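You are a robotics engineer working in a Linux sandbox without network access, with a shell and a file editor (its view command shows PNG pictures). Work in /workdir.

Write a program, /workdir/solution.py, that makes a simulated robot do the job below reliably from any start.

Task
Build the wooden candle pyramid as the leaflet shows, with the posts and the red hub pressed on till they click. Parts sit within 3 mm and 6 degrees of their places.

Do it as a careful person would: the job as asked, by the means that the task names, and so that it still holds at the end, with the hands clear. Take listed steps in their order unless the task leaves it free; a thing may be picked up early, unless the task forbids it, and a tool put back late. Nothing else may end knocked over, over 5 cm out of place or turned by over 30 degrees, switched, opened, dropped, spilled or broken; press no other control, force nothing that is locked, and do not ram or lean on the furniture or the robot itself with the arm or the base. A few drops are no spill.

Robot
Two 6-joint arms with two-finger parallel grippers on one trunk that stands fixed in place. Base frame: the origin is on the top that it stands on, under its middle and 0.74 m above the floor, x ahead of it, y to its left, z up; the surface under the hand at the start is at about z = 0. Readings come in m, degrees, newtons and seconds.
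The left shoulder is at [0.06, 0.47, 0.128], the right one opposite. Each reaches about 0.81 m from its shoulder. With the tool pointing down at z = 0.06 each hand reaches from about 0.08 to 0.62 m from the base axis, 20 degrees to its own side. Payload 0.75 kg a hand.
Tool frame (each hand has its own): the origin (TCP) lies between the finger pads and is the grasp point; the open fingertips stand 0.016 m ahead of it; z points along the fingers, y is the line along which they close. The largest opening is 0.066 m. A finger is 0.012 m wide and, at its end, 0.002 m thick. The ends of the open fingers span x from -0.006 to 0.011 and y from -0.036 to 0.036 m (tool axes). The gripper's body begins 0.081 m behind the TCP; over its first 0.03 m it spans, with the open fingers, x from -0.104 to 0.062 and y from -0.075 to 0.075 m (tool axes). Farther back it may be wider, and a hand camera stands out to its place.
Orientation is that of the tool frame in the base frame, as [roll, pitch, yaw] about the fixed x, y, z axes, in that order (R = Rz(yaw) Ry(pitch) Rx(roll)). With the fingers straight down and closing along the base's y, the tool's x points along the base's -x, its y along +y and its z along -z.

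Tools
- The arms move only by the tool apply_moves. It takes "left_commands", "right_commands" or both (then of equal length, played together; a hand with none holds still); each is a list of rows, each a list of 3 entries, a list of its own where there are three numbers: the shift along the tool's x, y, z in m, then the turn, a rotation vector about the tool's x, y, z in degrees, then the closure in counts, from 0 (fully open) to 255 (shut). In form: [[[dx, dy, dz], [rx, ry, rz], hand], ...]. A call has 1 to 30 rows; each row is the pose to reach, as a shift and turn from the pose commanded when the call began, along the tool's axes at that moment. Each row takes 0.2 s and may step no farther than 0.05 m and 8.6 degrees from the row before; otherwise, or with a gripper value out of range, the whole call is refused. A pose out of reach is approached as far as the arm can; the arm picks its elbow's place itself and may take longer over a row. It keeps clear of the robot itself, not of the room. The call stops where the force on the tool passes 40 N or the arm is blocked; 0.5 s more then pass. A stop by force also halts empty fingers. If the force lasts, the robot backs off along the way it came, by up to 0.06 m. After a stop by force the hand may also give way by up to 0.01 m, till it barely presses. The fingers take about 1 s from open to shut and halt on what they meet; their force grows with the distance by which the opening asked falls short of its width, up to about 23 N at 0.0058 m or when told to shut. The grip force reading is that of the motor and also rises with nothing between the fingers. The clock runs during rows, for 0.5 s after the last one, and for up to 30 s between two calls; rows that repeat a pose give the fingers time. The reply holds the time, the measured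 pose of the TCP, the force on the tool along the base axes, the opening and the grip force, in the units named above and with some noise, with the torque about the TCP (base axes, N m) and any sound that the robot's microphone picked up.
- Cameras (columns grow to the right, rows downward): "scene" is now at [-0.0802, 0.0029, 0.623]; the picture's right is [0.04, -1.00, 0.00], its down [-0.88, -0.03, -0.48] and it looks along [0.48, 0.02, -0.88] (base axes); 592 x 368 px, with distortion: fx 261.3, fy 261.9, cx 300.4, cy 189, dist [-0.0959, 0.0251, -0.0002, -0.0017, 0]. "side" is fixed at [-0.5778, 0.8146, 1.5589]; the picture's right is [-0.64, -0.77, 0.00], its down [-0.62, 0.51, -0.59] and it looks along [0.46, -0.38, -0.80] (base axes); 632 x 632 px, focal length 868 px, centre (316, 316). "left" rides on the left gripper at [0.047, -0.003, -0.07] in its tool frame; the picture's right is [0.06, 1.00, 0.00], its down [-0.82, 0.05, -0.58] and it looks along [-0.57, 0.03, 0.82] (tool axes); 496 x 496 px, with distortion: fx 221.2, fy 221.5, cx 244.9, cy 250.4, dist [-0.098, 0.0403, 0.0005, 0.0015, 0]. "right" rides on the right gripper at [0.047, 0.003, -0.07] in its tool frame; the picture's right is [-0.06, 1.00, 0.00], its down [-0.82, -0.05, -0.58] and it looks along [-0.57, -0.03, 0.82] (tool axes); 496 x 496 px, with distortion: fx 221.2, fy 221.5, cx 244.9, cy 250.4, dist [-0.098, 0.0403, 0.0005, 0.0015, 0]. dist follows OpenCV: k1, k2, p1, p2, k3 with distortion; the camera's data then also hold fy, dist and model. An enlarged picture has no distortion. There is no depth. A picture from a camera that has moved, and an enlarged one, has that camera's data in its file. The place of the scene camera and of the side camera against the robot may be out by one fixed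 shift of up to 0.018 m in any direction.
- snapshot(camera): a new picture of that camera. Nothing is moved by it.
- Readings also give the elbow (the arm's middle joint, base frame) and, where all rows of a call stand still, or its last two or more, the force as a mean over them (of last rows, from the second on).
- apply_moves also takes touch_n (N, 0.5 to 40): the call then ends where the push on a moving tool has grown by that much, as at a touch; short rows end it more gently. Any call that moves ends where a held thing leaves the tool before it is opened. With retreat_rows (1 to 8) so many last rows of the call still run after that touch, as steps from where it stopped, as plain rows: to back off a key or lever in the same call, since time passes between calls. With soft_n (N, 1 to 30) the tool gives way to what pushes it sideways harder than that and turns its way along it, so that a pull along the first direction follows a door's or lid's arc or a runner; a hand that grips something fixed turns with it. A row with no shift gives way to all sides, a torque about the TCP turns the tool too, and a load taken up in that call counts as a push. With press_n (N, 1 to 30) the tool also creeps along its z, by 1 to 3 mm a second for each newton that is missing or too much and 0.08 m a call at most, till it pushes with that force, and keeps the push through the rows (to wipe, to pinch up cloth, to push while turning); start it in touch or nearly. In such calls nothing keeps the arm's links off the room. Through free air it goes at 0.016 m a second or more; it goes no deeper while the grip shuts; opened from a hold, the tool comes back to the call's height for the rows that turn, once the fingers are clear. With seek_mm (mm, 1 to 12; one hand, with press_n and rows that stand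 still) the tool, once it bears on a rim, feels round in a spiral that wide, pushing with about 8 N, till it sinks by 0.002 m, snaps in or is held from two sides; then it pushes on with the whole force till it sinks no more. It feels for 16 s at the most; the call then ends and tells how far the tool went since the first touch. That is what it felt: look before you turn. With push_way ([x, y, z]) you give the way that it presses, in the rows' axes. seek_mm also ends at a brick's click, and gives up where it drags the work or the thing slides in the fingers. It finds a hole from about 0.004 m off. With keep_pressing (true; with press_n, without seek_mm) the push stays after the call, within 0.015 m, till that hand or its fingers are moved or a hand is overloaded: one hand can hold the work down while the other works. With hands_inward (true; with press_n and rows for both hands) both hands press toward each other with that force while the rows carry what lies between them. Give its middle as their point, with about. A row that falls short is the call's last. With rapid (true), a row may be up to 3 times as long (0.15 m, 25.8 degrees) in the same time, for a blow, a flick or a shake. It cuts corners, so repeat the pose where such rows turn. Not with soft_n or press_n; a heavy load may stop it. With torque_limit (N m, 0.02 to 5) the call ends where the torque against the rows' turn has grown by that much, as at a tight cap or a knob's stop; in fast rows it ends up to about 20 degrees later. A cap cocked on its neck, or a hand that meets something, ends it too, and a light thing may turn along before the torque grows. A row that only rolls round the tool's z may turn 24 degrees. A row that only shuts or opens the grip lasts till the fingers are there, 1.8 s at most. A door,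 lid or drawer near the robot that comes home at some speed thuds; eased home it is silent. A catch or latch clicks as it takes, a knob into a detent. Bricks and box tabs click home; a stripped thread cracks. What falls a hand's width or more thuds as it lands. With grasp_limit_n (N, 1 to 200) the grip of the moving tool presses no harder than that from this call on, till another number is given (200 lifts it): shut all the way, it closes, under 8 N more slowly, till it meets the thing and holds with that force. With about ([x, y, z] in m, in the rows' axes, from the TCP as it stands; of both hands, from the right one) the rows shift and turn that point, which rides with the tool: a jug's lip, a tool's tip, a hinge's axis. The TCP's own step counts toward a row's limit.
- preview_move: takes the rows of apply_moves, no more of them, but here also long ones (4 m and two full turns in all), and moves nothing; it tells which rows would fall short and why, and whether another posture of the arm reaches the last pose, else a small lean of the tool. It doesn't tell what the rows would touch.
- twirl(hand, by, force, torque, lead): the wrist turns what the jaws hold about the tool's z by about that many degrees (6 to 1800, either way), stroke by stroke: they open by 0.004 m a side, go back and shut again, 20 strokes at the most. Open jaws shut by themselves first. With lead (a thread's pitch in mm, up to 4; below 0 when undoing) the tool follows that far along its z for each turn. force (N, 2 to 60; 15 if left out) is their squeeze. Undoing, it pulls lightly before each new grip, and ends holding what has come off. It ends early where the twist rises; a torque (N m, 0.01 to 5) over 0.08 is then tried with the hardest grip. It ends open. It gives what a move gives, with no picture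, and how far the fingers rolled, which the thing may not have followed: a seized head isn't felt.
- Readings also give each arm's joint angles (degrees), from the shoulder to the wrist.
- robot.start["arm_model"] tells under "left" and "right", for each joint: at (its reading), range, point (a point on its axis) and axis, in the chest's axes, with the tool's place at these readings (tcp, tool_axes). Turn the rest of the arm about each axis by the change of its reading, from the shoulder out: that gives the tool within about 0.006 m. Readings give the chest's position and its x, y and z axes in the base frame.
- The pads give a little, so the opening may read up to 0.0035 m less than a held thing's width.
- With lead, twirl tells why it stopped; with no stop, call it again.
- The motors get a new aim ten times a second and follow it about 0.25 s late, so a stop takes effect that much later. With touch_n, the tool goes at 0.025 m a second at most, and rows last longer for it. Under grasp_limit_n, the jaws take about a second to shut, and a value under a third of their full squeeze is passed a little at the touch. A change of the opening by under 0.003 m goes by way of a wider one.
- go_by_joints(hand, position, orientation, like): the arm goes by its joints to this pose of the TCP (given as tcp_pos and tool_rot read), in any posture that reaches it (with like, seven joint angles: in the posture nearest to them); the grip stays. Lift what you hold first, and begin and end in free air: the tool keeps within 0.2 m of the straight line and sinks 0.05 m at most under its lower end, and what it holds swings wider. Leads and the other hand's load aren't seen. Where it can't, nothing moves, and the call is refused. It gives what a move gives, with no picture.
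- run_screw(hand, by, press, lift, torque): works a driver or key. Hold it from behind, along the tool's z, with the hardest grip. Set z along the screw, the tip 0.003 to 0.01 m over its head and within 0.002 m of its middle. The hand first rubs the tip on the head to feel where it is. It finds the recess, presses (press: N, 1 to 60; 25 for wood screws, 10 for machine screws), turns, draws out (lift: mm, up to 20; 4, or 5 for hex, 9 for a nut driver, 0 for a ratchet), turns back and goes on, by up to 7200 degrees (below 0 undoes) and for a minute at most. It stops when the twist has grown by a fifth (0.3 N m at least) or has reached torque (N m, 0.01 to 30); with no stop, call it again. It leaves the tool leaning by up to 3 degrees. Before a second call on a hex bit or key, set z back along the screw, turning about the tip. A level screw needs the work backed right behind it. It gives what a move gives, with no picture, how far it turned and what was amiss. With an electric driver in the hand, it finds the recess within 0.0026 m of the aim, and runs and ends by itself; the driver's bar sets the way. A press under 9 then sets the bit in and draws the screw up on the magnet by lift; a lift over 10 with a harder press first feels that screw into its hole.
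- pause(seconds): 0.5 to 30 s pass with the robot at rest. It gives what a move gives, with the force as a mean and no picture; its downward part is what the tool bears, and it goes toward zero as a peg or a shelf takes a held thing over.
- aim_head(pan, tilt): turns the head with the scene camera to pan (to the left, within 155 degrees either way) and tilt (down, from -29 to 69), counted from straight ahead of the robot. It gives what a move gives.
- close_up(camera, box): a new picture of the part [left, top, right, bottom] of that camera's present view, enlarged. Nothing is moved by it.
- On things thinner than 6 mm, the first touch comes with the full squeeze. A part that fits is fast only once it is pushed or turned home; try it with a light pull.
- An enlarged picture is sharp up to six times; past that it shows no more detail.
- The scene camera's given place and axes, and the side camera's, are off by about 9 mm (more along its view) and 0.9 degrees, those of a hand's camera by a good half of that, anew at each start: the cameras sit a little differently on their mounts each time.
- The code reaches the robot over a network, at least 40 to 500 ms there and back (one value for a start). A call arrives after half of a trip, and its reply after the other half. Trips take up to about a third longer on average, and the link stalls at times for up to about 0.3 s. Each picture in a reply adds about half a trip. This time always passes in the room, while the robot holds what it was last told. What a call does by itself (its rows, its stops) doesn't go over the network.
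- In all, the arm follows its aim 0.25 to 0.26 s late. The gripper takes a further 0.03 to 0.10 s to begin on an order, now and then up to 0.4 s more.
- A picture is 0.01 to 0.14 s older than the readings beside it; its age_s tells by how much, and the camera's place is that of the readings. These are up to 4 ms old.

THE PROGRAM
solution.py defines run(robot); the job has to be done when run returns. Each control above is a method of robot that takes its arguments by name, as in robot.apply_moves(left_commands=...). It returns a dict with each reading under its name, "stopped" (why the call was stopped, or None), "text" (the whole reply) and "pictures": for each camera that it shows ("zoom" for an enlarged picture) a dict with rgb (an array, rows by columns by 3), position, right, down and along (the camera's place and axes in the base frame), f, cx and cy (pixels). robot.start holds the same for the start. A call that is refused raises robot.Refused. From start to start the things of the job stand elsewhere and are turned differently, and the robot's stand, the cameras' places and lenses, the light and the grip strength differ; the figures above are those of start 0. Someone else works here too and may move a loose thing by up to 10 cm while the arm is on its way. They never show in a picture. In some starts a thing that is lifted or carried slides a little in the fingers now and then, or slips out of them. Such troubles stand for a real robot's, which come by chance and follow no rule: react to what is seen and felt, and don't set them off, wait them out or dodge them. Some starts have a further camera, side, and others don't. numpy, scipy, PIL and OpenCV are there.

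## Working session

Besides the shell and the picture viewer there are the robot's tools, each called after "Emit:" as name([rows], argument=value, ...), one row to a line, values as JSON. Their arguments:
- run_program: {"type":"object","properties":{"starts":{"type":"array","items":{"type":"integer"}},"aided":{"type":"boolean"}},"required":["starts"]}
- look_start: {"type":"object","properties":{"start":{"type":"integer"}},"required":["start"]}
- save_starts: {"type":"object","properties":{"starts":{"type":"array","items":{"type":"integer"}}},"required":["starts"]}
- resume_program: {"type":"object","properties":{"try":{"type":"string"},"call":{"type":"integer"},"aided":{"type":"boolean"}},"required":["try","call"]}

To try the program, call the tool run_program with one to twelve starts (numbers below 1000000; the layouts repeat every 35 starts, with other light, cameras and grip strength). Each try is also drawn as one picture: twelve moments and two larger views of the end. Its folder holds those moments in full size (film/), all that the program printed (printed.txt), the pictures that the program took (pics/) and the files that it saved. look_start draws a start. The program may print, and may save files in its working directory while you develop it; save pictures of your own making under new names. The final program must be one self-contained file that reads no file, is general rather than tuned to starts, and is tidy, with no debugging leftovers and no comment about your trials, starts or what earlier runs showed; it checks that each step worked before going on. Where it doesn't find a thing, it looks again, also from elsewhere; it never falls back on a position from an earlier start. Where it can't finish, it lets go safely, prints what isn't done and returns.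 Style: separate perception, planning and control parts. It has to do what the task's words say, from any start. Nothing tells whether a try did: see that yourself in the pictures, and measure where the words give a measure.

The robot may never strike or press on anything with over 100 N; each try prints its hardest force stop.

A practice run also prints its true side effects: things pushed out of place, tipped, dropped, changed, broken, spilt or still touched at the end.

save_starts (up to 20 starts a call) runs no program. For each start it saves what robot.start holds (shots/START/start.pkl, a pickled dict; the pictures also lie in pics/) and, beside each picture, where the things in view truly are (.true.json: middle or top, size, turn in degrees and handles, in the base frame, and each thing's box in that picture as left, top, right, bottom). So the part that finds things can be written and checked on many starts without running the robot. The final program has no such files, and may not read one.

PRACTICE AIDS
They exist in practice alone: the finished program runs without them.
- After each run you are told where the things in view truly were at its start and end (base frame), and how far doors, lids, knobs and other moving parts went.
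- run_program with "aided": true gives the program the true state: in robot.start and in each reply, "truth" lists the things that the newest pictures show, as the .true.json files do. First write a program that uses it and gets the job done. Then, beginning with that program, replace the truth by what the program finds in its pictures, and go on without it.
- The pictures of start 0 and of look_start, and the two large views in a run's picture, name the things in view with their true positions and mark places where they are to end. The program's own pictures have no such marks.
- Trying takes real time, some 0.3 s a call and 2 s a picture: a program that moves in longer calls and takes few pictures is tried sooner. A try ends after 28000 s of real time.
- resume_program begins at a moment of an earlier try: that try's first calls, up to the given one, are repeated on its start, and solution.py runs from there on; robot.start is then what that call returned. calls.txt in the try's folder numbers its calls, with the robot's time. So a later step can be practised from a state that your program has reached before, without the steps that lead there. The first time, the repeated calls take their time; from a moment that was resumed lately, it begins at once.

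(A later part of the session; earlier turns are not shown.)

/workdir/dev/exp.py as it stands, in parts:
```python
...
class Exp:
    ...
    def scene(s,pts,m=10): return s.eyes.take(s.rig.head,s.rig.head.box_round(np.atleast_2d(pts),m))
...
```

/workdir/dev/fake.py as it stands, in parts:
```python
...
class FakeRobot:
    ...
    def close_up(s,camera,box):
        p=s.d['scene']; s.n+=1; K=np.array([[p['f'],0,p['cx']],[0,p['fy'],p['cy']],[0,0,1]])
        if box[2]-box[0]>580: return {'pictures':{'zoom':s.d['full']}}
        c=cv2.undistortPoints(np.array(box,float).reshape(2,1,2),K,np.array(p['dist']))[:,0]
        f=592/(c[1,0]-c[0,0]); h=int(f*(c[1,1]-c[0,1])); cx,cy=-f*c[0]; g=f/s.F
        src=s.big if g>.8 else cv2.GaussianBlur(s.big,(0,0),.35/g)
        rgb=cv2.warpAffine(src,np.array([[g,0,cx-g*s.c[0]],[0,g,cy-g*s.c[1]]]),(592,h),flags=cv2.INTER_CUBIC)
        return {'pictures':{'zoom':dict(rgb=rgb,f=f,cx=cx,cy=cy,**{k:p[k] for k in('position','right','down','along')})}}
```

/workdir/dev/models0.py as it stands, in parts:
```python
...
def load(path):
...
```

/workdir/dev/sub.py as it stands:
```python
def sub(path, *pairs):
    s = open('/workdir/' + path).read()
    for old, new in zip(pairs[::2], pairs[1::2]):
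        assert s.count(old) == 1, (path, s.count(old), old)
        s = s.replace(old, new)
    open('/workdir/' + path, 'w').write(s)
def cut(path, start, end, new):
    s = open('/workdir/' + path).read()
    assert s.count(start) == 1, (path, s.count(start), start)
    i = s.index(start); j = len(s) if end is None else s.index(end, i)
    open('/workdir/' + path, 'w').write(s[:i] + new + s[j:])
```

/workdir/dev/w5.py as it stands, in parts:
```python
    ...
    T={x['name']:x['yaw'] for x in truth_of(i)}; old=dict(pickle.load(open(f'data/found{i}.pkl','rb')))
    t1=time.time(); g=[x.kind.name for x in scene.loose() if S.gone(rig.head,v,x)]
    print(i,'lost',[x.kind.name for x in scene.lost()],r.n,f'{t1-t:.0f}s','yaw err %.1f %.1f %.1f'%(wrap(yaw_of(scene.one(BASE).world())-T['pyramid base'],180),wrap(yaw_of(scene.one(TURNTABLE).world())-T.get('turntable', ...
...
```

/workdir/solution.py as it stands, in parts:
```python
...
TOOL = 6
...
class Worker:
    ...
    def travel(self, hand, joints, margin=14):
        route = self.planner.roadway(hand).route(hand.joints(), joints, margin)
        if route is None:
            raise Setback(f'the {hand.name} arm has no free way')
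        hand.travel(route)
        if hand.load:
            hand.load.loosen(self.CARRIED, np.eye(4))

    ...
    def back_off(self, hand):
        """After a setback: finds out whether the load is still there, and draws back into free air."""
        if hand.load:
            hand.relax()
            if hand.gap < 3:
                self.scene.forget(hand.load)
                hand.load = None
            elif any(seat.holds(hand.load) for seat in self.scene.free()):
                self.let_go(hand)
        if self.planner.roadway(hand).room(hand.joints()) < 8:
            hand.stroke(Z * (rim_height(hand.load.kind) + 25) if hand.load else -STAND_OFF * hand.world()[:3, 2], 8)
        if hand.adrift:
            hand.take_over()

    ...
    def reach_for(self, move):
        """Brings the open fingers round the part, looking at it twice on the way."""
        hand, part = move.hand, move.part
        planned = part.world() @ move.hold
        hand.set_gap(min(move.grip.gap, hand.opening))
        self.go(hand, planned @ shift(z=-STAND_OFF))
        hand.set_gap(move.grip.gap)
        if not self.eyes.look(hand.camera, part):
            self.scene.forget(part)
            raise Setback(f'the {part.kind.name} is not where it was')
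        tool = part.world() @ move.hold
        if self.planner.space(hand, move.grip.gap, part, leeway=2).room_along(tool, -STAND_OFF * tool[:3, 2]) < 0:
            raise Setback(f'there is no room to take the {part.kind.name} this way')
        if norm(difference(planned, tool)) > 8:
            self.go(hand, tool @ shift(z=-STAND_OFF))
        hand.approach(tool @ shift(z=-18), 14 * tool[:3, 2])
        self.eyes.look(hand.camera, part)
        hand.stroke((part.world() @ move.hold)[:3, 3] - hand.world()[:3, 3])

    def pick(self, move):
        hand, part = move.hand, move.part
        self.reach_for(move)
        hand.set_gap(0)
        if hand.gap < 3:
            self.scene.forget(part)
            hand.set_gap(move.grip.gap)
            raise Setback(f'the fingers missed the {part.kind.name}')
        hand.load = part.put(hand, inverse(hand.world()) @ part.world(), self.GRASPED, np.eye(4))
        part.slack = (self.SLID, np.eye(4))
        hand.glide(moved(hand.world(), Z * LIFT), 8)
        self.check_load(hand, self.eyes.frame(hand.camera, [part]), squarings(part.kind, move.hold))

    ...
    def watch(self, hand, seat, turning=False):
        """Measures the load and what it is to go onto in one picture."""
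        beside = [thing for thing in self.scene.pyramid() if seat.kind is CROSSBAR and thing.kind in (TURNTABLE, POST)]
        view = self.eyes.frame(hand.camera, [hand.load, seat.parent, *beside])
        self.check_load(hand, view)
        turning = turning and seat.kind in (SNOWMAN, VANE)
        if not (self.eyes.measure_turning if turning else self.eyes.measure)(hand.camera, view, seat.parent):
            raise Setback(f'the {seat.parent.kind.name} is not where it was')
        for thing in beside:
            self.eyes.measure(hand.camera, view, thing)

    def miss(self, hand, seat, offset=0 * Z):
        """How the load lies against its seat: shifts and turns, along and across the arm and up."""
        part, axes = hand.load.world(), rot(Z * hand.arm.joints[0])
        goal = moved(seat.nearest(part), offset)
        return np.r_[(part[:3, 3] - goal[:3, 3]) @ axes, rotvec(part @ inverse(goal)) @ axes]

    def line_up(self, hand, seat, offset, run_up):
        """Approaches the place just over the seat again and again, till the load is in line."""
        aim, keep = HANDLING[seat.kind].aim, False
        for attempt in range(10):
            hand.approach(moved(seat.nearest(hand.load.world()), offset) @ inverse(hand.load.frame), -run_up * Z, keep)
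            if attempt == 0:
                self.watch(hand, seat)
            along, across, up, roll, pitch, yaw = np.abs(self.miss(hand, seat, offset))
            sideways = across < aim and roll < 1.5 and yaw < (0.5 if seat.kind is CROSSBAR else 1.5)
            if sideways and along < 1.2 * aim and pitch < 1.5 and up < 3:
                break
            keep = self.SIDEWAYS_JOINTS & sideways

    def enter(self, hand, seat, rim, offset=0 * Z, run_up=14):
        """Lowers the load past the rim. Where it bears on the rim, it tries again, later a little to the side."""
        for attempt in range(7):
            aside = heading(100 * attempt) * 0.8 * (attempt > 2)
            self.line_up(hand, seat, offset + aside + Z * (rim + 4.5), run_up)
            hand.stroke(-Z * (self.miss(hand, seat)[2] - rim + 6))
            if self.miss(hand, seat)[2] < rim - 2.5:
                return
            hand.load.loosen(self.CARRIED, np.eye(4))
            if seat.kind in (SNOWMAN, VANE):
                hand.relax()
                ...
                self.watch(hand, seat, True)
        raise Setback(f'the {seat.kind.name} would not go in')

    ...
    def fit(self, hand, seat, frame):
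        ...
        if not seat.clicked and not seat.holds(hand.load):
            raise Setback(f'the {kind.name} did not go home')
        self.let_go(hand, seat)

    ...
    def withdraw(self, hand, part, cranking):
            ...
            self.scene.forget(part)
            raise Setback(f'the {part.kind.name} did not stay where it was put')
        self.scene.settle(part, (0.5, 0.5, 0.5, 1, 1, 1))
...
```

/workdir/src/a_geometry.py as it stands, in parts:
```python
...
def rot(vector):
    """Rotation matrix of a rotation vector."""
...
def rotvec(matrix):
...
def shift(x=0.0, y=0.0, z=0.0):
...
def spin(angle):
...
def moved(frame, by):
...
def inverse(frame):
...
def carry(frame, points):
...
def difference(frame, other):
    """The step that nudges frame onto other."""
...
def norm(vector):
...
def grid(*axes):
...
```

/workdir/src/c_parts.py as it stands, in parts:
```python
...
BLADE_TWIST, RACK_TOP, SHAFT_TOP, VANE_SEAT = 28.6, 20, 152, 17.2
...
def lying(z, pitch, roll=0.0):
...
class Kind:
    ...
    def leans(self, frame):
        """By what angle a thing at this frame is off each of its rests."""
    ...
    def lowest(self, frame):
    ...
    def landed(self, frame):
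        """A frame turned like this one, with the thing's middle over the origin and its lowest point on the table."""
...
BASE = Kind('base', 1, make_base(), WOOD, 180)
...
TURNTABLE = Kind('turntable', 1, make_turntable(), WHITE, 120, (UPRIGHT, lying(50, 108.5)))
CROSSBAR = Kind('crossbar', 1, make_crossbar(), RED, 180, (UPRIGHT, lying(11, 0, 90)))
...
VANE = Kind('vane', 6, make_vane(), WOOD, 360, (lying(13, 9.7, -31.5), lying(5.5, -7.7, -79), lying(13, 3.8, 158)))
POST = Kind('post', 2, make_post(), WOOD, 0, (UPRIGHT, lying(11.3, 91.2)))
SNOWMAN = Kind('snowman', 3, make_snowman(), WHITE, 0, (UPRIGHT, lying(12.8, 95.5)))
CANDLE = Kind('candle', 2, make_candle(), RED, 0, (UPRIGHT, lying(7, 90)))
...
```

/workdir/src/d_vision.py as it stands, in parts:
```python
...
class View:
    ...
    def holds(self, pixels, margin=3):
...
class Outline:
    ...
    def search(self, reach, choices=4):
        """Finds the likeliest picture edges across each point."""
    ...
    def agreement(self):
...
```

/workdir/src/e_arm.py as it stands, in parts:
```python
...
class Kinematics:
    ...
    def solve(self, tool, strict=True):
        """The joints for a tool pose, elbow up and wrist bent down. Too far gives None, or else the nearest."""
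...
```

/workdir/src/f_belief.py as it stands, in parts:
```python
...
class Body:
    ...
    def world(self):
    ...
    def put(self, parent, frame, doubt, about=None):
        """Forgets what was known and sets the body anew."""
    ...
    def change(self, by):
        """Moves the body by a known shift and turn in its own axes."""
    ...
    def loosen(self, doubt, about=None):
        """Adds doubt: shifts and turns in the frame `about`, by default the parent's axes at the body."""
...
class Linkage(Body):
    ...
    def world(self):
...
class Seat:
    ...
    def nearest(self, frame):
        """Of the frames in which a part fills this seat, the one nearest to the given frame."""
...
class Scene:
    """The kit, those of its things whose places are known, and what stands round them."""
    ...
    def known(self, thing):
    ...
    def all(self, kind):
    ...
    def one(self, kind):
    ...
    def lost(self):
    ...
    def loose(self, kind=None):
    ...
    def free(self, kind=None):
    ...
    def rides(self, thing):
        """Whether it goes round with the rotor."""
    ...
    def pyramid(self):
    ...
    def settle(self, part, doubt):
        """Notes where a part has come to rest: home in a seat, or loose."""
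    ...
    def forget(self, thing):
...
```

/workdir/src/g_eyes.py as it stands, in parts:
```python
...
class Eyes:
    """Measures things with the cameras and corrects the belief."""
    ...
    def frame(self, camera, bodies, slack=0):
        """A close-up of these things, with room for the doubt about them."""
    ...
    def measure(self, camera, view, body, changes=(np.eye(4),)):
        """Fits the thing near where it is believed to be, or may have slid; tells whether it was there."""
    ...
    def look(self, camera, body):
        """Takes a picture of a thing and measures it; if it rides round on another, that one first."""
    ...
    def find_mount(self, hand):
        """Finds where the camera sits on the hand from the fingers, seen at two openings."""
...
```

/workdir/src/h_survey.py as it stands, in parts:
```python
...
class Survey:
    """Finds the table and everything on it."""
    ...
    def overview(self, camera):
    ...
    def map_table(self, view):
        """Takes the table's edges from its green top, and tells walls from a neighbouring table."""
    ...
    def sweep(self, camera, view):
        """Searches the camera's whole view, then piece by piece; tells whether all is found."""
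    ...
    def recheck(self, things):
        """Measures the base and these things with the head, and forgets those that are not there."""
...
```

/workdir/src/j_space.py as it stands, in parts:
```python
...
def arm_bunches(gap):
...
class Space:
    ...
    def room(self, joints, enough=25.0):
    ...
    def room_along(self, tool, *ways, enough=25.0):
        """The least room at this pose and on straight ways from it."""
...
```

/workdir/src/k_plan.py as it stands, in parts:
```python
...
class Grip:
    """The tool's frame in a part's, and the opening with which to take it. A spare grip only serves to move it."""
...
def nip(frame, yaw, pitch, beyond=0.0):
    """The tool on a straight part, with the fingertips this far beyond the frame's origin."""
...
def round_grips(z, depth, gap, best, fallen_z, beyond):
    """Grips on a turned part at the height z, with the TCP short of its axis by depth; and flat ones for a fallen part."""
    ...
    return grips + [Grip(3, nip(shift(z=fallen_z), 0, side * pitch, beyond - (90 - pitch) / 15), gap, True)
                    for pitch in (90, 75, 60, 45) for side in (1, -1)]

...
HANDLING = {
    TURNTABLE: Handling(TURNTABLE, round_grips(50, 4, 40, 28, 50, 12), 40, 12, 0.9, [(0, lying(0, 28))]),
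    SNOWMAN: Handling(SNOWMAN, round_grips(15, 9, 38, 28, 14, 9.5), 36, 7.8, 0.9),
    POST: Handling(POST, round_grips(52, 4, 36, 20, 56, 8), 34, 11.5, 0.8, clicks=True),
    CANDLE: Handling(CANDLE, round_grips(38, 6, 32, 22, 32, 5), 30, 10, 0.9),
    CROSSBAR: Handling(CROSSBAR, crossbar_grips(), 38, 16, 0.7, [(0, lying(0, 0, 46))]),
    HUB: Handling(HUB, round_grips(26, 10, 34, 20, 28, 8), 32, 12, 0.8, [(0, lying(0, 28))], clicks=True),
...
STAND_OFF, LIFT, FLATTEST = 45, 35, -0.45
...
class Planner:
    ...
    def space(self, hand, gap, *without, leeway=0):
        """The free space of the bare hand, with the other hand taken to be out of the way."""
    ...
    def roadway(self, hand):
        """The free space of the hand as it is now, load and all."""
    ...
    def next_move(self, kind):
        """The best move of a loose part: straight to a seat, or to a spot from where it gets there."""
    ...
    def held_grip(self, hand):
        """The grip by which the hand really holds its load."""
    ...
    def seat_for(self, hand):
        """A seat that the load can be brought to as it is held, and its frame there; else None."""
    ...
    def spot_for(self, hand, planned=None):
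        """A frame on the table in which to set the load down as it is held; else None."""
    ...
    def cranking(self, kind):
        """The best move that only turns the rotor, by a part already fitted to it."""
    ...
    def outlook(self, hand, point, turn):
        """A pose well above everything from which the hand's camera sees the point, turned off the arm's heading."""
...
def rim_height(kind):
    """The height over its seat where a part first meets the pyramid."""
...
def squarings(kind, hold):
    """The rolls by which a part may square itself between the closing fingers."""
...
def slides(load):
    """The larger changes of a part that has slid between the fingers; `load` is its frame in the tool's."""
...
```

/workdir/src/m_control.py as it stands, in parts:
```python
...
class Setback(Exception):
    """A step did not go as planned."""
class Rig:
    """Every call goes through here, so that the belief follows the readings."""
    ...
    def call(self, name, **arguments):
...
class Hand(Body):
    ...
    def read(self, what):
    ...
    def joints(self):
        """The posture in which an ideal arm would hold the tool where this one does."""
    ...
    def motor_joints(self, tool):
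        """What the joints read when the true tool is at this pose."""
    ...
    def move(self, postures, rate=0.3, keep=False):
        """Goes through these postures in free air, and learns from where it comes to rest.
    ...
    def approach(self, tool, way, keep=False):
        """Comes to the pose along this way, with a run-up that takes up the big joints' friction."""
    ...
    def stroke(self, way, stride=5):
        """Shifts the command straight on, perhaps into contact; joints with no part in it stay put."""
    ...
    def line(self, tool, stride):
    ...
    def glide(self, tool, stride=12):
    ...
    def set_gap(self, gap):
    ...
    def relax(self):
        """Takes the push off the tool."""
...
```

```bash
cd /workdir && export OMP_NUM_THREADS=1 && cat > dev/z2.py <<'EOF'
exec(open('/workdir/dev/lib.py').read())
def marg(kind,att,g):
    rows=arm_bunches(round(g.gap)).reshape(-1,5); rows=rows[rows[:,4]==TOOL]; best=(-99,0)
    for t in HANDLING[kind].spins:
        T=kind.landed(att)@t@g.frame; m=rows[:,:3]@T[2,:3]+T[2,3]-rows[:,3]; best=max(best,(round(m.min(),1),round(rows[m.argmin(),2])))
    return '%5.1f(%4d)'%best
for kind,z,b,gap in ((SNOWMAN,14,9.5,38),(SNOWMAN,18,9,38),(SNOWMAN,33,7.5,38),(CANDLE,32,5,32),(CANDLE,40,5,32),(POST,56,8,36)):
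    print(kind.name,z)
    for side in (1,-1):
        print('  ',' | '.join(f'{side*p} '+marg(kind,kind.rests[1],g)+marg(kind,kind.rests[0],g) for p in (40,45,52,60,75) for g in [Grip(0,nip(shift(z=z),0,side*p,b-(90-p)/15),gap)]))
EOF
python dev/z2.py
```

```text
snowman 14
   40 -16.0( -98)  5.1(  16) | 45  -3.5( -98)  4.9(  16) | 52   2.0(  16)  4.8(  16) | 60   1.5(  16) -5.2( -69) | 75   0.8(  16)-30.1( -69)
   -40   0.8( -69)  5.1(  16) | -45   2.5(  16)  4.9(  16) | -52   2.0(  16) -5.1( -98) | -60   1.5(  16)-27.2(-124) | -75   0.8(  16)-71.0(-124)
snowman 18
   40 -16.1( -98)  9.4(  16) | 45  -3.6( -98)  9.2(  16) | 52   2.0(  16)  9.1(  16) | 60   1.5(  16) -0.9( -69) | 75   0.9(  16)-26.0( -69)
   -40   0.7( -69)  9.4(  16) | -45   2.4(  16)  9.2(  16) | -52   2.0(  16) -0.8( -98) | -60   1.5(  16)-23.0(-124) | -75   0.9(  16)-66.9(-124)
snowman 33
   40 -16.7( -98) 25.6(  16) | 45  -4.1( -98) 25.3(  16) | 52   1.6(  16) 25.0(  16) | 60   1.3(  16) 14.8( -69) | 75   0.8(  16)-10.6( -69)
   -40   0.1( -69) 25.6(  16) | -45   2.0(  16) 25.3(  16) | -52   1.6(  16) 15.1( -98) | -60   1.3(  16) -7.2(-124) | -75   0.8(  16)-51.5(-124)
candle 32
   40  -3.6( -98) 26.5(  16) | 45   1.1(  16) 26.1(  16) | 52   1.0(  16) 25.5(  16) | 60   0.9(  16) 15.1( -69) | 75   0.8(  16)-10.9( -69)
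   -40   1.1(  16) 26.5(  16) | -45   1.1(  16) 26.1(  16) | -52   1.0(  16) 15.7( -98) | -60   0.9(  16) -7.0(-124) | -75   0.8(  16)-51.8(-124)
candle 40
   40  -3.6( -98) 34.5(  16) | 45   1.1(  16) 34.1(  16) | 52   1.0(  16) 33.5(  16) | 60   0.9(  16) 23.1( -69) | 75   0.8(  16) -2.9( -69)
   -40   1.1(  16) 34.5(  16) | -45   1.1(  16) 34.1(  16) | -52   1.0(  16) 23.7( -98) | -60   0.9(  16)  1.0(-124) | -75   0.8(  16)-43.8(-124)
post 56
   40  -5.2( -98) 48.2(  16) | 45   2.3(  16) 47.9(  16) | 52   2.0(  16) 47.7(  16) | 60   1.7(  16) 37.6( -69) | 75   1.3(  16) 12.3( -69)
   -40   2.6(  16) 48.2(  16) | -45   2.3(  16) 47.9(  16) | -52   2.0(  16) 37.8( -98) | -60   1.7(  16) 15.5(-124) | -75   1.3(  16)-28.6(-124)
```

```bash
cd /workdir && export OMP_NUM_THREADS=1 && cat > /tmp/e3.py <<'EOF'
exec(open('/workdir/dev/sub.py').read())
sub('src/k_plan.py', 'for pitch in (90, 75, 60, 45) for side', 'for pitch in (90, 75, 60, 52, 45) for side',
'round_grips(15, 9, 38, 28, 14, 9.5)', 'round_grips(15, 9, 38, 28, 19.5, 9)', 'round_grips(38, 6, 32, 22, 32, 5)', 'round_grips(38, 6, 32, 22, 40, 5)',
'lying(0, 0, 46)', 'lying(0, 0, 50)')
EOF
python /tmp/e3.py
cat > src/n_skills.py <<'EOF'


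# ======================================================================================
# Control: the skills. Each checks its outcome and raises a Setback if it is not as planned.
# ======================================================================================

class Worker:
    # Doubts about a part in the hand, as shifts and turns of the tool.
    GRASPED, CARRIED, SLID = (1.2, 1, 1.2, 2, 3, 2), (0.3, 0.1, 0.3, 0.2, 0.6, 0.2), (3, 1, 3, 3, 7, 3)
    LET_GO = (1.5, 1.5, 3, 3, 3, 3)
    SIDEWAYS_JOINTS = np.array([1, 0, 0, 1, 0, 1], bool)
    # Where to aim, along and across the arm, on each try at a seat. A wrist that gives way slides a part outward.
    ASIDES = ((-0.5, 0), (-1.5, 0), (0.5, 0), (-1.5, 1), (-1.5, -1), (-2.5, 0), (0.5, 1), (0.5, -1))

    def __init__(self, rig, scene, eyes, survey, planner):
        self.rig, self.scene, self.eyes, self.survey, self.planner = rig, scene, eyes, survey, planner

    # ---- Getting about

    def travel(self, hand, joints, margin=14):
        route = self.planner.roadway(hand).route(hand.joints(), joints, margin)
        if route is None:
            raise Setback(f'the {hand.name} arm has no free way')
        hand.travel(route)
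        if hand.load:
            hand.load.loosen(self.CARRIED, np.eye(4))

    def go(self, hand, tool, margin=14):
        self.travel(hand, hand.kinematics.solve(tool, False), margin)

    def park(self, *hands):
        for hand in hands:
            if np.abs(hand.joints() - hand.parking).max() > 8:
                self.travel(hand, hand.parking)

    def back_off(self, hand):
        """After a setback: finds out whether the load is still there, and draws back into free air."""
        if hand.load:
            hand.relax()
            if hand.gap < 3:
                self.scene.forget(hand.load)
                hand.load = None
            elif any(seat.holds(hand.load) for seat in self.scene.free()):
                self.leave(hand)
        if self.planner.roadway(hand).room(hand.joints()) < 8:
            hand.stroke(Z * (rim_height(hand.load.kind) + 25) if hand.load else -STAND_OFF * hand.world()[:3, 2], 8)

    # ---- Taking a part

    def reach_for(self, move):
        """Brings the open fingers round the part, looking at it twice on the way."""
        hand, part = move.hand, move.part
        planned = part.world() @ move.hold
        hand.set_gap(min(move.grip.gap, hand.opening))
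        self.go(hand, planned @ shift(z=-STAND_OFF))
        hand.set_gap(move.grip.gap)
        if not self.eyes.look(hand.camera, part):
            self.scene.forget(part)
            self.survey.search(hand.camera, self.survey.overview(hand.camera))
            raise Setback(f'the {part.kind.name} is not where it was')
        tool = part.world() @ move.hold
        if self.planner.space(hand, move.grip.gap, part, leeway=2).room_along(tool, -STAND_OFF * tool[:3, 2]) < 0:
            raise Setback(f'there is no room to take the {part.kind.name} this way')
        if norm(difference(planned, tool)) > 8:
            self.go(hand, tool @ shift(z=-STAND_OFF))
        hand.approach(tool @ shift(z=-18), 14 * tool[:3, 2])
        self.eyes.look(hand.camera, part)
        goal = (part.world() @ move.hold)[:3, 3]
        for _ in range(2):
            if norm(goal - hand.world()[:3, 3]) > 2.5:
                hand.stroke(goal - hand.world()[:3, 3])
        if norm(goal - hand.world()[:3, 3]) > 6:
            hand.stroke(-STAND_OFF * tool[:3, 2], 8)
            raise Setback(f'the fingers did not get round the {part.kind.name}')

    def pick(self, move):
        hand, part = move.hand, move.part
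        self.reach_for(move)
        hand.set_gap(0)
        if hand.gap < 3:
            self.scene.forget(part)
            hand.set_gap(move.grip.gap)
            raise Setback(f'the fingers missed the {part.kind.name}')
        hand.load = part.put(hand, inverse(hand.world()) @ part.world(), self.GRASPED, np.eye(4))
        part.slack = (self.SLID, np.eye(4))
        hand.glide(moved(hand.world(), Z * LIFT), 8)
        self.check_load(hand, self.eyes.frame(hand.camera, [part]), squarings(part.kind, move.hold))

    def check_load(self, hand, view, changes=(np.eye(4),)):
        part = hand.load
        if hand.gap < 3 or not any(self.eyes.measure(hand.camera, view, part, some) for some in (changes, slides(part.frame))):
            raise Setback(f'the {part.kind.name} is not in the hand as it should be')

    # ---- Fitting it

    def watch(self, hand, seat, turning=False):
        """Measures the load and what it is to go onto in one picture."""
        beside = [thing for thing in self.scene.pyramid() if seat.kind is CROSSBAR and thing.kind in (TURNTABLE, POST)]
        view = self.eyes.frame(hand.camera, [hand.load, seat.parent, *beside])
        self.check_load(hand, view)
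        turning = turning and seat.kind in (SNOWMAN, VANE)
        if not (self.eyes.measure_turning if turning else self.eyes.measure)(hand.camera, view, seat.parent):
            raise Setback(f'the {seat.parent.kind.name} is not where it was')
        for thing in beside:
            self.eyes.measure(hand.camera, view, thing)

    def miss(self, hand, seat, offset=0 * Z):
        """How the load lies against its seat: shifts and turns, along and across the arm and up."""
        part, axes = hand.load.world(), rot(Z * hand.arm.joints[0])
        goal = moved(seat.nearest(part), offset)
        return np.r_[(part[:3, 3] - goal[:3, 3]) @ axes, rotvec(part @ inverse(goal)) @ axes]

    def line_up(self, hand, seat, offset, run_up):
        """Approaches the place just over the seat again and again, till the load is in line."""
        aim, keep = HANDLING[seat.kind].aim, False
        for attempt in range(10):
            hand.approach(moved(seat.nearest(hand.load.world()), offset) @ inverse(hand.load.frame), -run_up * Z, keep)
            if attempt == 0:
                self.watch(hand, seat)
            along, across, up, roll, pitch, yaw = np.abs(self.miss(hand, seat, offset))
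            sideways = across < aim and roll < 1.5 and yaw < (0.5 if seat.kind is CROSSBAR else 1.5)
            if sideways and along < 1.2 * aim and pitch < 1.5 and up < 3:
                break
            keep = self.SIDEWAYS_JOINTS & sideways

    def enter(self, hand, seat, rim, offset=0 * Z, run_up=14):
        """Lowers the load past the rim. Where it bears on the rim, it tries again a little to the side."""
        for aside in self.ASIDES:
            self.line_up(hand, seat, offset + rot(Z * hand.arm.joints[0]) @ (*aside, rim + 4.5), run_up)
            hand.stroke(-Z * (self.miss(hand, seat)[2] - rim + 6))
            if self.miss(hand, seat)[2] < rim - 2.5:
                return
            hand.load.loosen(self.CARRIED, np.eye(4))
            if seat.kind in (SNOWMAN, VANE):
                hand.relax()
                hand.stroke(Z * (run_up + 4))
                self.watch(hand, seat, True)
        raise Setback(f'the {seat.kind.name} would not go in')

    def press_home(self, hand, seat):
        clicks = self.rig.clicks
        try:
            hand.stroke(-Z * (self.miss(hand, seat)[2] + 2))
            for _ in range(10 if HANDLING[seat.kind].clicks else 3):
                if self.rig.clicks > clicks or not HANDLING[seat.kind].clicks and self.miss(hand, seat)[2] < 1:
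                    break
                hand.stroke(-3 * Z)
        finally:
            seat.clicked = self.rig.clicks > clicks

    def fit(self, hand, seat, frame):
        kind, height = seat.kind, rim_height(seat.kind)
        planned = frame @ inverse(hand.load.frame)
        self.go(hand, moved(planned, Z * (height + 27)))
        self.watch(hand, seat, True)
        if norm(difference(planned, seat.nearest(frame) @ inverse(hand.load.frame))) > 15:
            raise Setback(f'the {kind.name} or its seat has shifted')
        if kind is CROSSBAR:
            tip = carry(self.scene.one(TURNTABLE).world(), Z * SHAFT_TOP)
            self.enter(hand, seat, height, (tip - seat.world()[:3, 3]) * (1, 1, 0))
            hand.glide(moved(seat.nearest(frame), Z * 28) @ inverse(hand.load.frame), 6)
        self.enter(hand, seat, HANDLING[kind].rim, run_up=10 if kind is CROSSBAR else 14)
        self.press_home(hand, seat)
        if not seat.clicked:
            self.watch(hand, seat)
        if not seat.clicked and not seat.holds(hand.load):
            raise Setback(f'the {kind.name} did not go home')
        self.leave(hand, seat)

    def set_down(self, hand, frame):
        """Puts the load on the table. If it is let go leaning, it has to be found again."""
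        part = hand.load
        self.go(hand, moved(frame, Z * LIFT) @ inverse(part.frame))
        self.eyes.look(hand.camera, part)
        hand.approach(moved(frame, Z * 10) @ inverse(part.frame), -14 * Z)
        hand.stroke(-Z * (part.kind.lowest(part.world()) + 2.5), 4)
        if part.kind.leans(frame).min() < 3:
            return self.leave(hand)
        self.let_go(hand)
        self.scene.forget(part)
        return self.withdraw(hand)

    # ---- Letting go

    def let_go(self, hand, seat=None):
        part, gap = hand.load, self.planner.held_grip(hand).gap
        hand.relax()
        part.put(None, seat.nearest(part.world()) if seat else part.world(), self.LET_GO)
        self.scene.settle(part, self.LET_GO)
        hand.load = None
        hand.set_gap(gap)

    def withdraw(self, hand):
        hand.glide(hand.world() @ shift(z=-STAND_OFF), 10)

    def leave(self, hand, seat=None):
        """Opens the fingers, draws back and looks whether the part has stayed."""
        part = hand.load
        self.let_go(hand, seat)
        if part.kind is VANE and self.scene.rides(part):
            self.swing(hand, part)
        self.look_back(hand, part)

    def crank(self, move):
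        self.reach_for(move)
        self.swing(move.hand, move.part)
        self.look_back(move.hand, move.part)

    def swing(self, hand, part):
        """With the open fingers round a part on the rotor, brings the next free seat round."""
        tools = self.planner.swing(hand, moved(hand.world(), Z), part.kind)[1]
        if tools:
            before = hand.world()
            hand.move([hand.motor_joints(tool) for tool in tools], 0.15)
            self.scene.one(TURNTABLE).change(spin(rotvec(hand.world() @ inverse(before))[2]))

    def look_back(self, hand, part):
        self.withdraw(hand)
        if not self.eyes.look(hand.camera, part):
            self.scene.forget(part)
            raise Setback(f'the {part.kind.name} did not stay where it was put')
        self.scene.settle(part, (0.5, 0.5, 0.5, 1, 1, 1))
EOF
cat > src/o_job.py <<'EOF'


# ======================================================================================
# The job
# ======================================================================================

class Job:
    """Works through the leaflet, always from what is known now, and looks again after every setback."""

    MOST_MOVES, MOST_SETBACKS, MOST_STALLS, TILT = 160, 40, 3, 63

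    def __init__(self, robot):
        self.rig = Rig(robot)
        self.scene = Scene(self.rig)
        self.eyes, self.planner = Eyes(self.rig, self.scene), Planner(self.scene)
        self.survey = Survey(self.rig, self.scene, self.eyes)
        self.worker = Worker(self.rig, self.scene, self.eyes, self.survey, self.planner)
        self.hands = list(self.rig.hands.values())
        self.move, self.intent, self.sought = None, None, set()
        self.setbacks, self.fumbles, self.stalls, self.upset, self.done = 0, 0, 0, False, False

    # ---- Knowing where everything is

    def prepare(self):
        """Clears the view, finds everything, and brings the hands' cameras and the head's into agreement."""
        for hand in self.hands:
            hand.travel([hand.parking])
        self.rig.call('aim_head', pan=0, tilt=self.TILT)
        self.survey.map_table(self.survey.overview(self.rig.head))
        self.find_lost()
        base = self.scene.one(BASE)
        if not self.scene.known(base):
            raise Setback('the base is nowhere to be seen')
        for hand in self.hands:
            self.eyes.find_mount(hand)
            for turn in (45, 0, -45):
                tool = self.planner.outlook(hand, base.world()[:3, 3], turn)
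                if tool is not None:
                    self.worker.go(hand, tool, 25)
                    self.eyes.look(hand.camera, base)
            self.worker.park(hand)
        self.survey.map_table(self.survey.overview(self.rig.head))

    def find_lost(self):
        """Looks with the head: straight ahead, and if need be to both sides."""
        if not self.survey.sweep(self.rig.head, self.survey.overview(self.rig.head)):
            for pan in (35, -35):
                self.rig.call('aim_head', pan=pan, tilt=self.TILT)
                if self.survey.sweep(self.rig.head, self.survey.overview(self.rig.head)):
                    break
            self.rig.call('aim_head', pan=0, tilt=self.TILT)
        self.sought = set(self.scene.lost())

    def look_about(self, kind):
        """Looks with the hands, behind the pyramid and all over the table, till a part of this kind is found."""
        low, high = self.scene.table
        points = [base.world()[:3, 3] + X * 60 for base in self.scene.all(BASE)]
        points += list(low + (high - low) * grid((0.65, 0.3), (0.2, 0.5, 0.8), [0]))
        for hand in self.hands:
            for point in points:
                tool = None if self.scene.loose(kind) else self.planner.outlook(hand, point, 0)
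                if tool is not None:
                    self.worker.go(hand, tool, 25)
                    self.survey.search(hand.camera, self.survey.overview(hand.camera))
            self.worker.park(hand)

    def take_stock(self, kind, thorough):
        """Checks that all is where it was, and looks for what is not."""
        doubts = self.survey.doubts(kind) + (self.scene.loose(kind) if thorough else [])
        if doubts or thorough or set(self.scene.lost()) - self.sought:
            self.worker.park(*self.hands)
            self.survey.recheck(doubts)
            if self.scene.lost():
                self.find_lost()
        self.sought &= set(self.scene.lost())
        if not self.scene.all(BASE):
            self.stall('the base is nowhere to be seen')

    # ---- Building

    def kind_due(self):
        return (self.scene.free() or self.scene.seats[::-1])[0].kind

    def stall(self, reason):
        self.stalls += 1
        raise Setback(reason)

    def take_next(self):
        if not self.scene.free():
            self.worker.park(*self.hands)
        self.take_stock(self.kind_due(), self.stalls > 0)
        self.done, kind = not self.scene.free(), self.kind_due()
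        if self.done:
            return
        if not self.scene.loose(kind):
            self.look_about(kind)
        self.planner.leeway = 1.5 * self.stalls
        self.move = move = self.planner.next_move(kind) or self.planner.cranking(kind)
        if move is None:
            self.stall(f'no {kind.name} can be brought to its place')
        self.worker.park(*(hand for hand in self.hands if hand is not move.hand))
        self.fumbles, self.stalls, self.intent = 0, 0, (move.hand, move.part.world() @ move.hold)
        if move.part.parent is None:
            self.worker.pick(move)
        else:
            self.worker.crank(move)

    def put_load(self, hand):
        if self.fumbles == 2 or not self.scene.all(BASE):
            self.take_stock(hand.load.kind, True)
        fitting = hand.load.kind is self.kind_due() and not self.move.grip.spare and self.fumbles < 4
        place = self.planner.seat_for(hand) if fitting else None
        if place:
            self.intent = (hand, place[1] @ inverse(hand.load.frame))
            self.worker.fit(hand, *place)
        else:
            self.put_aside(hand)

    def put_aside(self, hand):
        spot = self.planner.spot_for(hand, None if self.fumbles else self.move.spot)
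        if spot is None:
            self.stall(f'there is no place to put the {hand.load.kind.name}')
        self.intent = (hand, spot @ inverse(hand.load.frame))
        self.worker.set_down(hand, spot)

    def advance(self):
        loaded = [hand for hand in self.hands if hand.load]
        if loaded:
            self.put_load(loaded[0])
        else:
            self.take_next()

    def retire(self):
        """Leaves both hands empty and clear."""
        for hand in self.hands:
            if hand.load:
                self.put_aside(hand)
        self.worker.park(*self.hands)

    def attempt(self, action):
        """Runs the action, after backing off from the last setback; tells whether it went as planned."""
        self.intent = None
        try:
            for hand in self.hands if self.upset else ():
                self.worker.back_off(hand)
            self.upset = False
            action()
        except Setback as setback:
            print(f'Setback: {setback}')
            self.setbacks, self.fumbles, self.upset = self.setbacks + 1, self.fumbles + 1, True
            if self.intent:
                self.planner.taboos[self.intent[0]].append(self.intent[1])
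        return not self.upset

    def run(self):
        if any(self.attempt(self.prepare) for _ in range(3)):
            for _ in range(self.MOST_MOVES):
                if self.done or self.setbacks >= self.MOST_SETBACKS or self.stalls >= self.MOST_STALLS:
                    break
                self.attempt(self.advance)
        clear = any(self.attempt(self.retire) for _ in range(5))
        missing = collections.Counter(seat.kind.name for seat in self.scene.free())
        undone = [f'fitting {count} x {name}' for name, count in missing.items()] + ['clearing the hands'] * (not clear)
        print('Not done: ' + ', '.join(undone) if undone else 'The pyramid is built.')


def run(robot):
    Job(robot).run()
EOF
sed -i 's/S.gone(rig.head,v,x)/S.presence(rig.head,v,x)<.45/' dev/w5.py
(python3 dev/w5.py n 0 1 2 3 4 5 6 7 8 9 > /tmp/s0.txt 2>&1 & python3 dev/w5.py n 10 11 12 13 14 15 16 17 18 19 > /tmp/s1.txt 2>&1; wait; cat /tmp/s0.txt /tmp/s1.txt | cut -c1-170)
```

```text
Traceback (most recent call last):
  File "/workdir/dev/w5.py", line 13, in <module>
    v=S.overview(rig.head); S.map_table(v); S.sweep(rig.head,v)
  File "/workdir/src/h_survey.py", line 116, in overview
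    return self.eyes.take(camera, [0, 0, *map(int, camera.size)])
           ~~~~~~~~~~~~~~^^^^^^^^^^^^^^^^^^^^^^^^^^^^^^^^^^^^^^^^
  File "/workdir/src/g_eyes.py", line 40, in take
    picture = self.rig.call('close_up', camera=camera.name, box=box)['pictures']['zoom']
              ~~~~~~~~~~~~~^^^^^^^^^^^^^^^^^^^^^^^^^^^^^^^^^^^^^^^^^
  File "/workdir/src/m_control.py", line 27, in call
    self.clicks += any(sound in reply['text'] for sound in ('heard: snap', 'heard: click'))
                   ~~~^^^^^^^^^^^^^^^^^^^^^^^^^^^^^^^^^^^^^^^^^^^^^^^^^^^^^^^^^^^^^^^^^^^^^
  File "/workdir/src/m_control.py", line 27, in <genexpr>
    self.clicks += any(sound in reply['text'] for sound in ('heard: snap', 'heard: click'))
                                ~~~~~^^^^^^^^
KeyError: 'text'
Traceback (most recent call last):
  File "/workdir/dev/w5.py", line 13, in <module>
    v=S.overview(rig.head); S.map_table(v); S.sweep(rig.head,v)
  File "/workdir/src/h_survey.py", line 116, in overview
    return self.eyes.take(camera, [0, 0, *map(int, camera.size)])
           ~~~~~~~~~~~~~~^^^^^^^^^^^^^^^^^^^^^^^^^^^^^^^^^^^^^^^^
  File "/workdir/src/g_eyes.py", line 40, in take
    picture = self.rig.call('close_up', camera=camera.name, box=box)['pictures']['zoom']
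              ~~~~~~~~~~~~~^^^^^^^^^^^^^^^^^^^^^^^^^^^^^^^^^^^^^^^^^
  File "/workdir/src/m_control.py", line 27, in call
    self.clicks += any(sound in reply['text'] for sound in ('heard: snap', 'heard: click'))
                   ~~~^^^^^^^^^^^^^^^^^^^^^^^^^^^^^^^^^^^^^^^^^^^^^^^^^^^^^^^^^^^^^^^^^^^^^
  File "/workdir/src/m_control.py", line 27, in <genexpr>
    self.clicks += any(sound in reply['text'] for sound in ('heard: snap', 'heard: click'))
                                ~~~~~^^^^^^^^
KeyError: 'text'
```

```bash
cd /workdir && export OMP_NUM_THREADS=1 && sed -i "s/return {'pictures'/return {'text':'','pictures'/" dev/fake.py && (python3 dev/w5.py n 0 1 2 3 4 5 6 7 8 9 > /tmp/s0.txt 2>&1 & python3 dev/w5.py n 10 11 12 13 14 15 16 17 18 19 > /tmp/s1.txt 2>&1; wait; cat /tmp/s0.txt /tmp/s1.txt | cut -c1-170)
```

```text
  fit turntable sup 0.63 n 258 sur 0.5 [ 500.55 -277.36   -0.  ] [-2.93  0.03  0.18 -0.02  0.05 -0.  ] 0.3s
0 lost [] 20 15s yaw err 0.3 -0.2 0.2 gone [] 0.1s
1 lost [] 20 14s yaw err -0.0 -0.1 0.4 gone [] 0.1s
2 lost [] 20 15s yaw err 0.6 0.2 0.5 gone [] 0.1s
3 lost [] 20 17s yaw err -0.4 -0.4 -0.2 gone [] 0.1s
4 lost [] 20 19s yaw err 0.1 0.5 -0.2 gone [] 0.1s
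5 lost [] 20 17s yaw err -0.3 -0.2 -0.1 gone [] 0.1s
  fit rack sup 0.55 n 214 sur 2.1 [421.3  313.03  -0.  ] [ 2.7  -8.   -0.65  0.09  0.03  3.66] 0.3s
  fit hub sup 0.50 n 236 sur 0.4 [153.81 -52.7   -0.  ] [-1.19 -0.6   0.63 -0.02  0.06  0.11] 0.4s
6 lost [] 20 17s yaw err 1.1 1.1 0.2 gone [] 0.1s
  fit turntable sup 0.63 n 259 sur 0.8 [ 465.04 -142.82    0.  ] [-3.34 -1.41 -0.29  0.06 -0.04  0.  ] 0.3s
7 lost [] 20 15s yaw err -0.8 -1.1 -0.4 gone [] 0.1s
  fit vane sup 0.19 n 221 sur 1.2 [ 449.77 -218.77   13.  ] [ 0.44  3.72  2.43 -1.51 -1.16  2.57] 0.3s
  fit vane sup 0.22 n 211 sur 0.7 [414.65 400.09  29.  ] [ 1.99  0.45  0.61  0.5   1.61 -4.73] 0.3s
  fit vane sup 0.29 n 215 sur 2.5 [ 529.65 -378.34   13.  ] [-12.58  -4.81  -4.6   -0.86   2.89   3.45] 0.2s
  fit vane sup 0.21 n 220 sur 0.4 [ 553.44 -398.37   13.  ] [ 1.68 -0.04  0.32 -0.67  1.3  -1.18] 0.2s
  fit vane sup 0.30 n 215 sur 1.7 [321.04 397.7   21.5 ] [-0.08 -1.63 -7.97 -1.12  2.58 -1.15] 0.3s
  fit vane sup 0.24 n 185 sur 0.5 [412.06 411.3   29.  ] [ 1.47 -0.66 -0.31  0.41  0.88  2.78] 0.3s
8 lost [] 27 21s yaw err 0.4 0.0 0.4 gone [] 0.1s
9 lost [] 20 24s yaw err -0.3 -0.4 0.1 gone [] 0.1s
  fit crossbar sup 0.63 n 207 sur 0.5 [-27.19 148.19   0.  ] [ 1.41 -0.58  0.62  0.07  0.03  2.13] 0.4s
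  fit hub sup 0.54 n 234 sur 0.6 [ 304.56 -323.01   -0.  ] [-2.95  0.57 -0.09  0.01  0.02  0.05] 0.5s
10 lost [] 20 18s yaw err -0.7 -0.4 -0.0 gone [] 0.1s
  fit vane sup 0.65 n 212 sur 1.5 [174.81 453.24  13.  ] [ 1.23  4.33  2.99 -1.02  2.41 -5.12] 0.4s
11 lost [] 20 17s yaw err 0.6 1.2 0.2 gone [] 0.1s
12 lost [] 20 17s yaw err -0.5 -0.3 0.2 gone [] 0.1s
13 lost [] 20 19s yaw err -1.6 -1.4 0.2 gone [] 0.1s
14 lost [] 20 17s yaw err -0.2 -0.4 0.1 gone [] 0.1s
  fit hub sup 0.51 n 235 sur 0.5 [ 381.45 -197.17    0.  ] [-0.35  0.28  0.16 -0.02 -0.03  4.01] 0.3s
15 lost [] 20 17s yaw err -0.3 -1.0 -0.3 gone [] 0.1s
16 lost [] 20 19s yaw err -0.2 -0.4 0.4 gone [] 0.1s
  fit hub sup 0.63 n 235 sur 0.9 [ 138.38 -219.65   -0.  ] [-0.85 -1.71 -0.28  0.01 -0.03 -5.93] 0.5s
17 lost [] 20 19s yaw err -0.3 0.3 -0.0 gone [] 0.1s
18 lost [] 20 18s yaw err 0.3 0.7 -0.2 gone [] 0.1s
  fit hub sup 0.54 n 233 sur 0.3 [ 326.69 -322.61    0.  ] [-1.48 -0.27  0.04 -0.    0.    0.56] 0.3s
  fit post sup 0.21 n 226 sur 0.3 [ 369.97 -284.53    0.  ] [ 1.46 -1.19 -0.    0.    0.   -0.  ] 0.3s
19 lost [] 21 16s yaw err 0.0 -0.0 0.6 gone [] 0.1s
```

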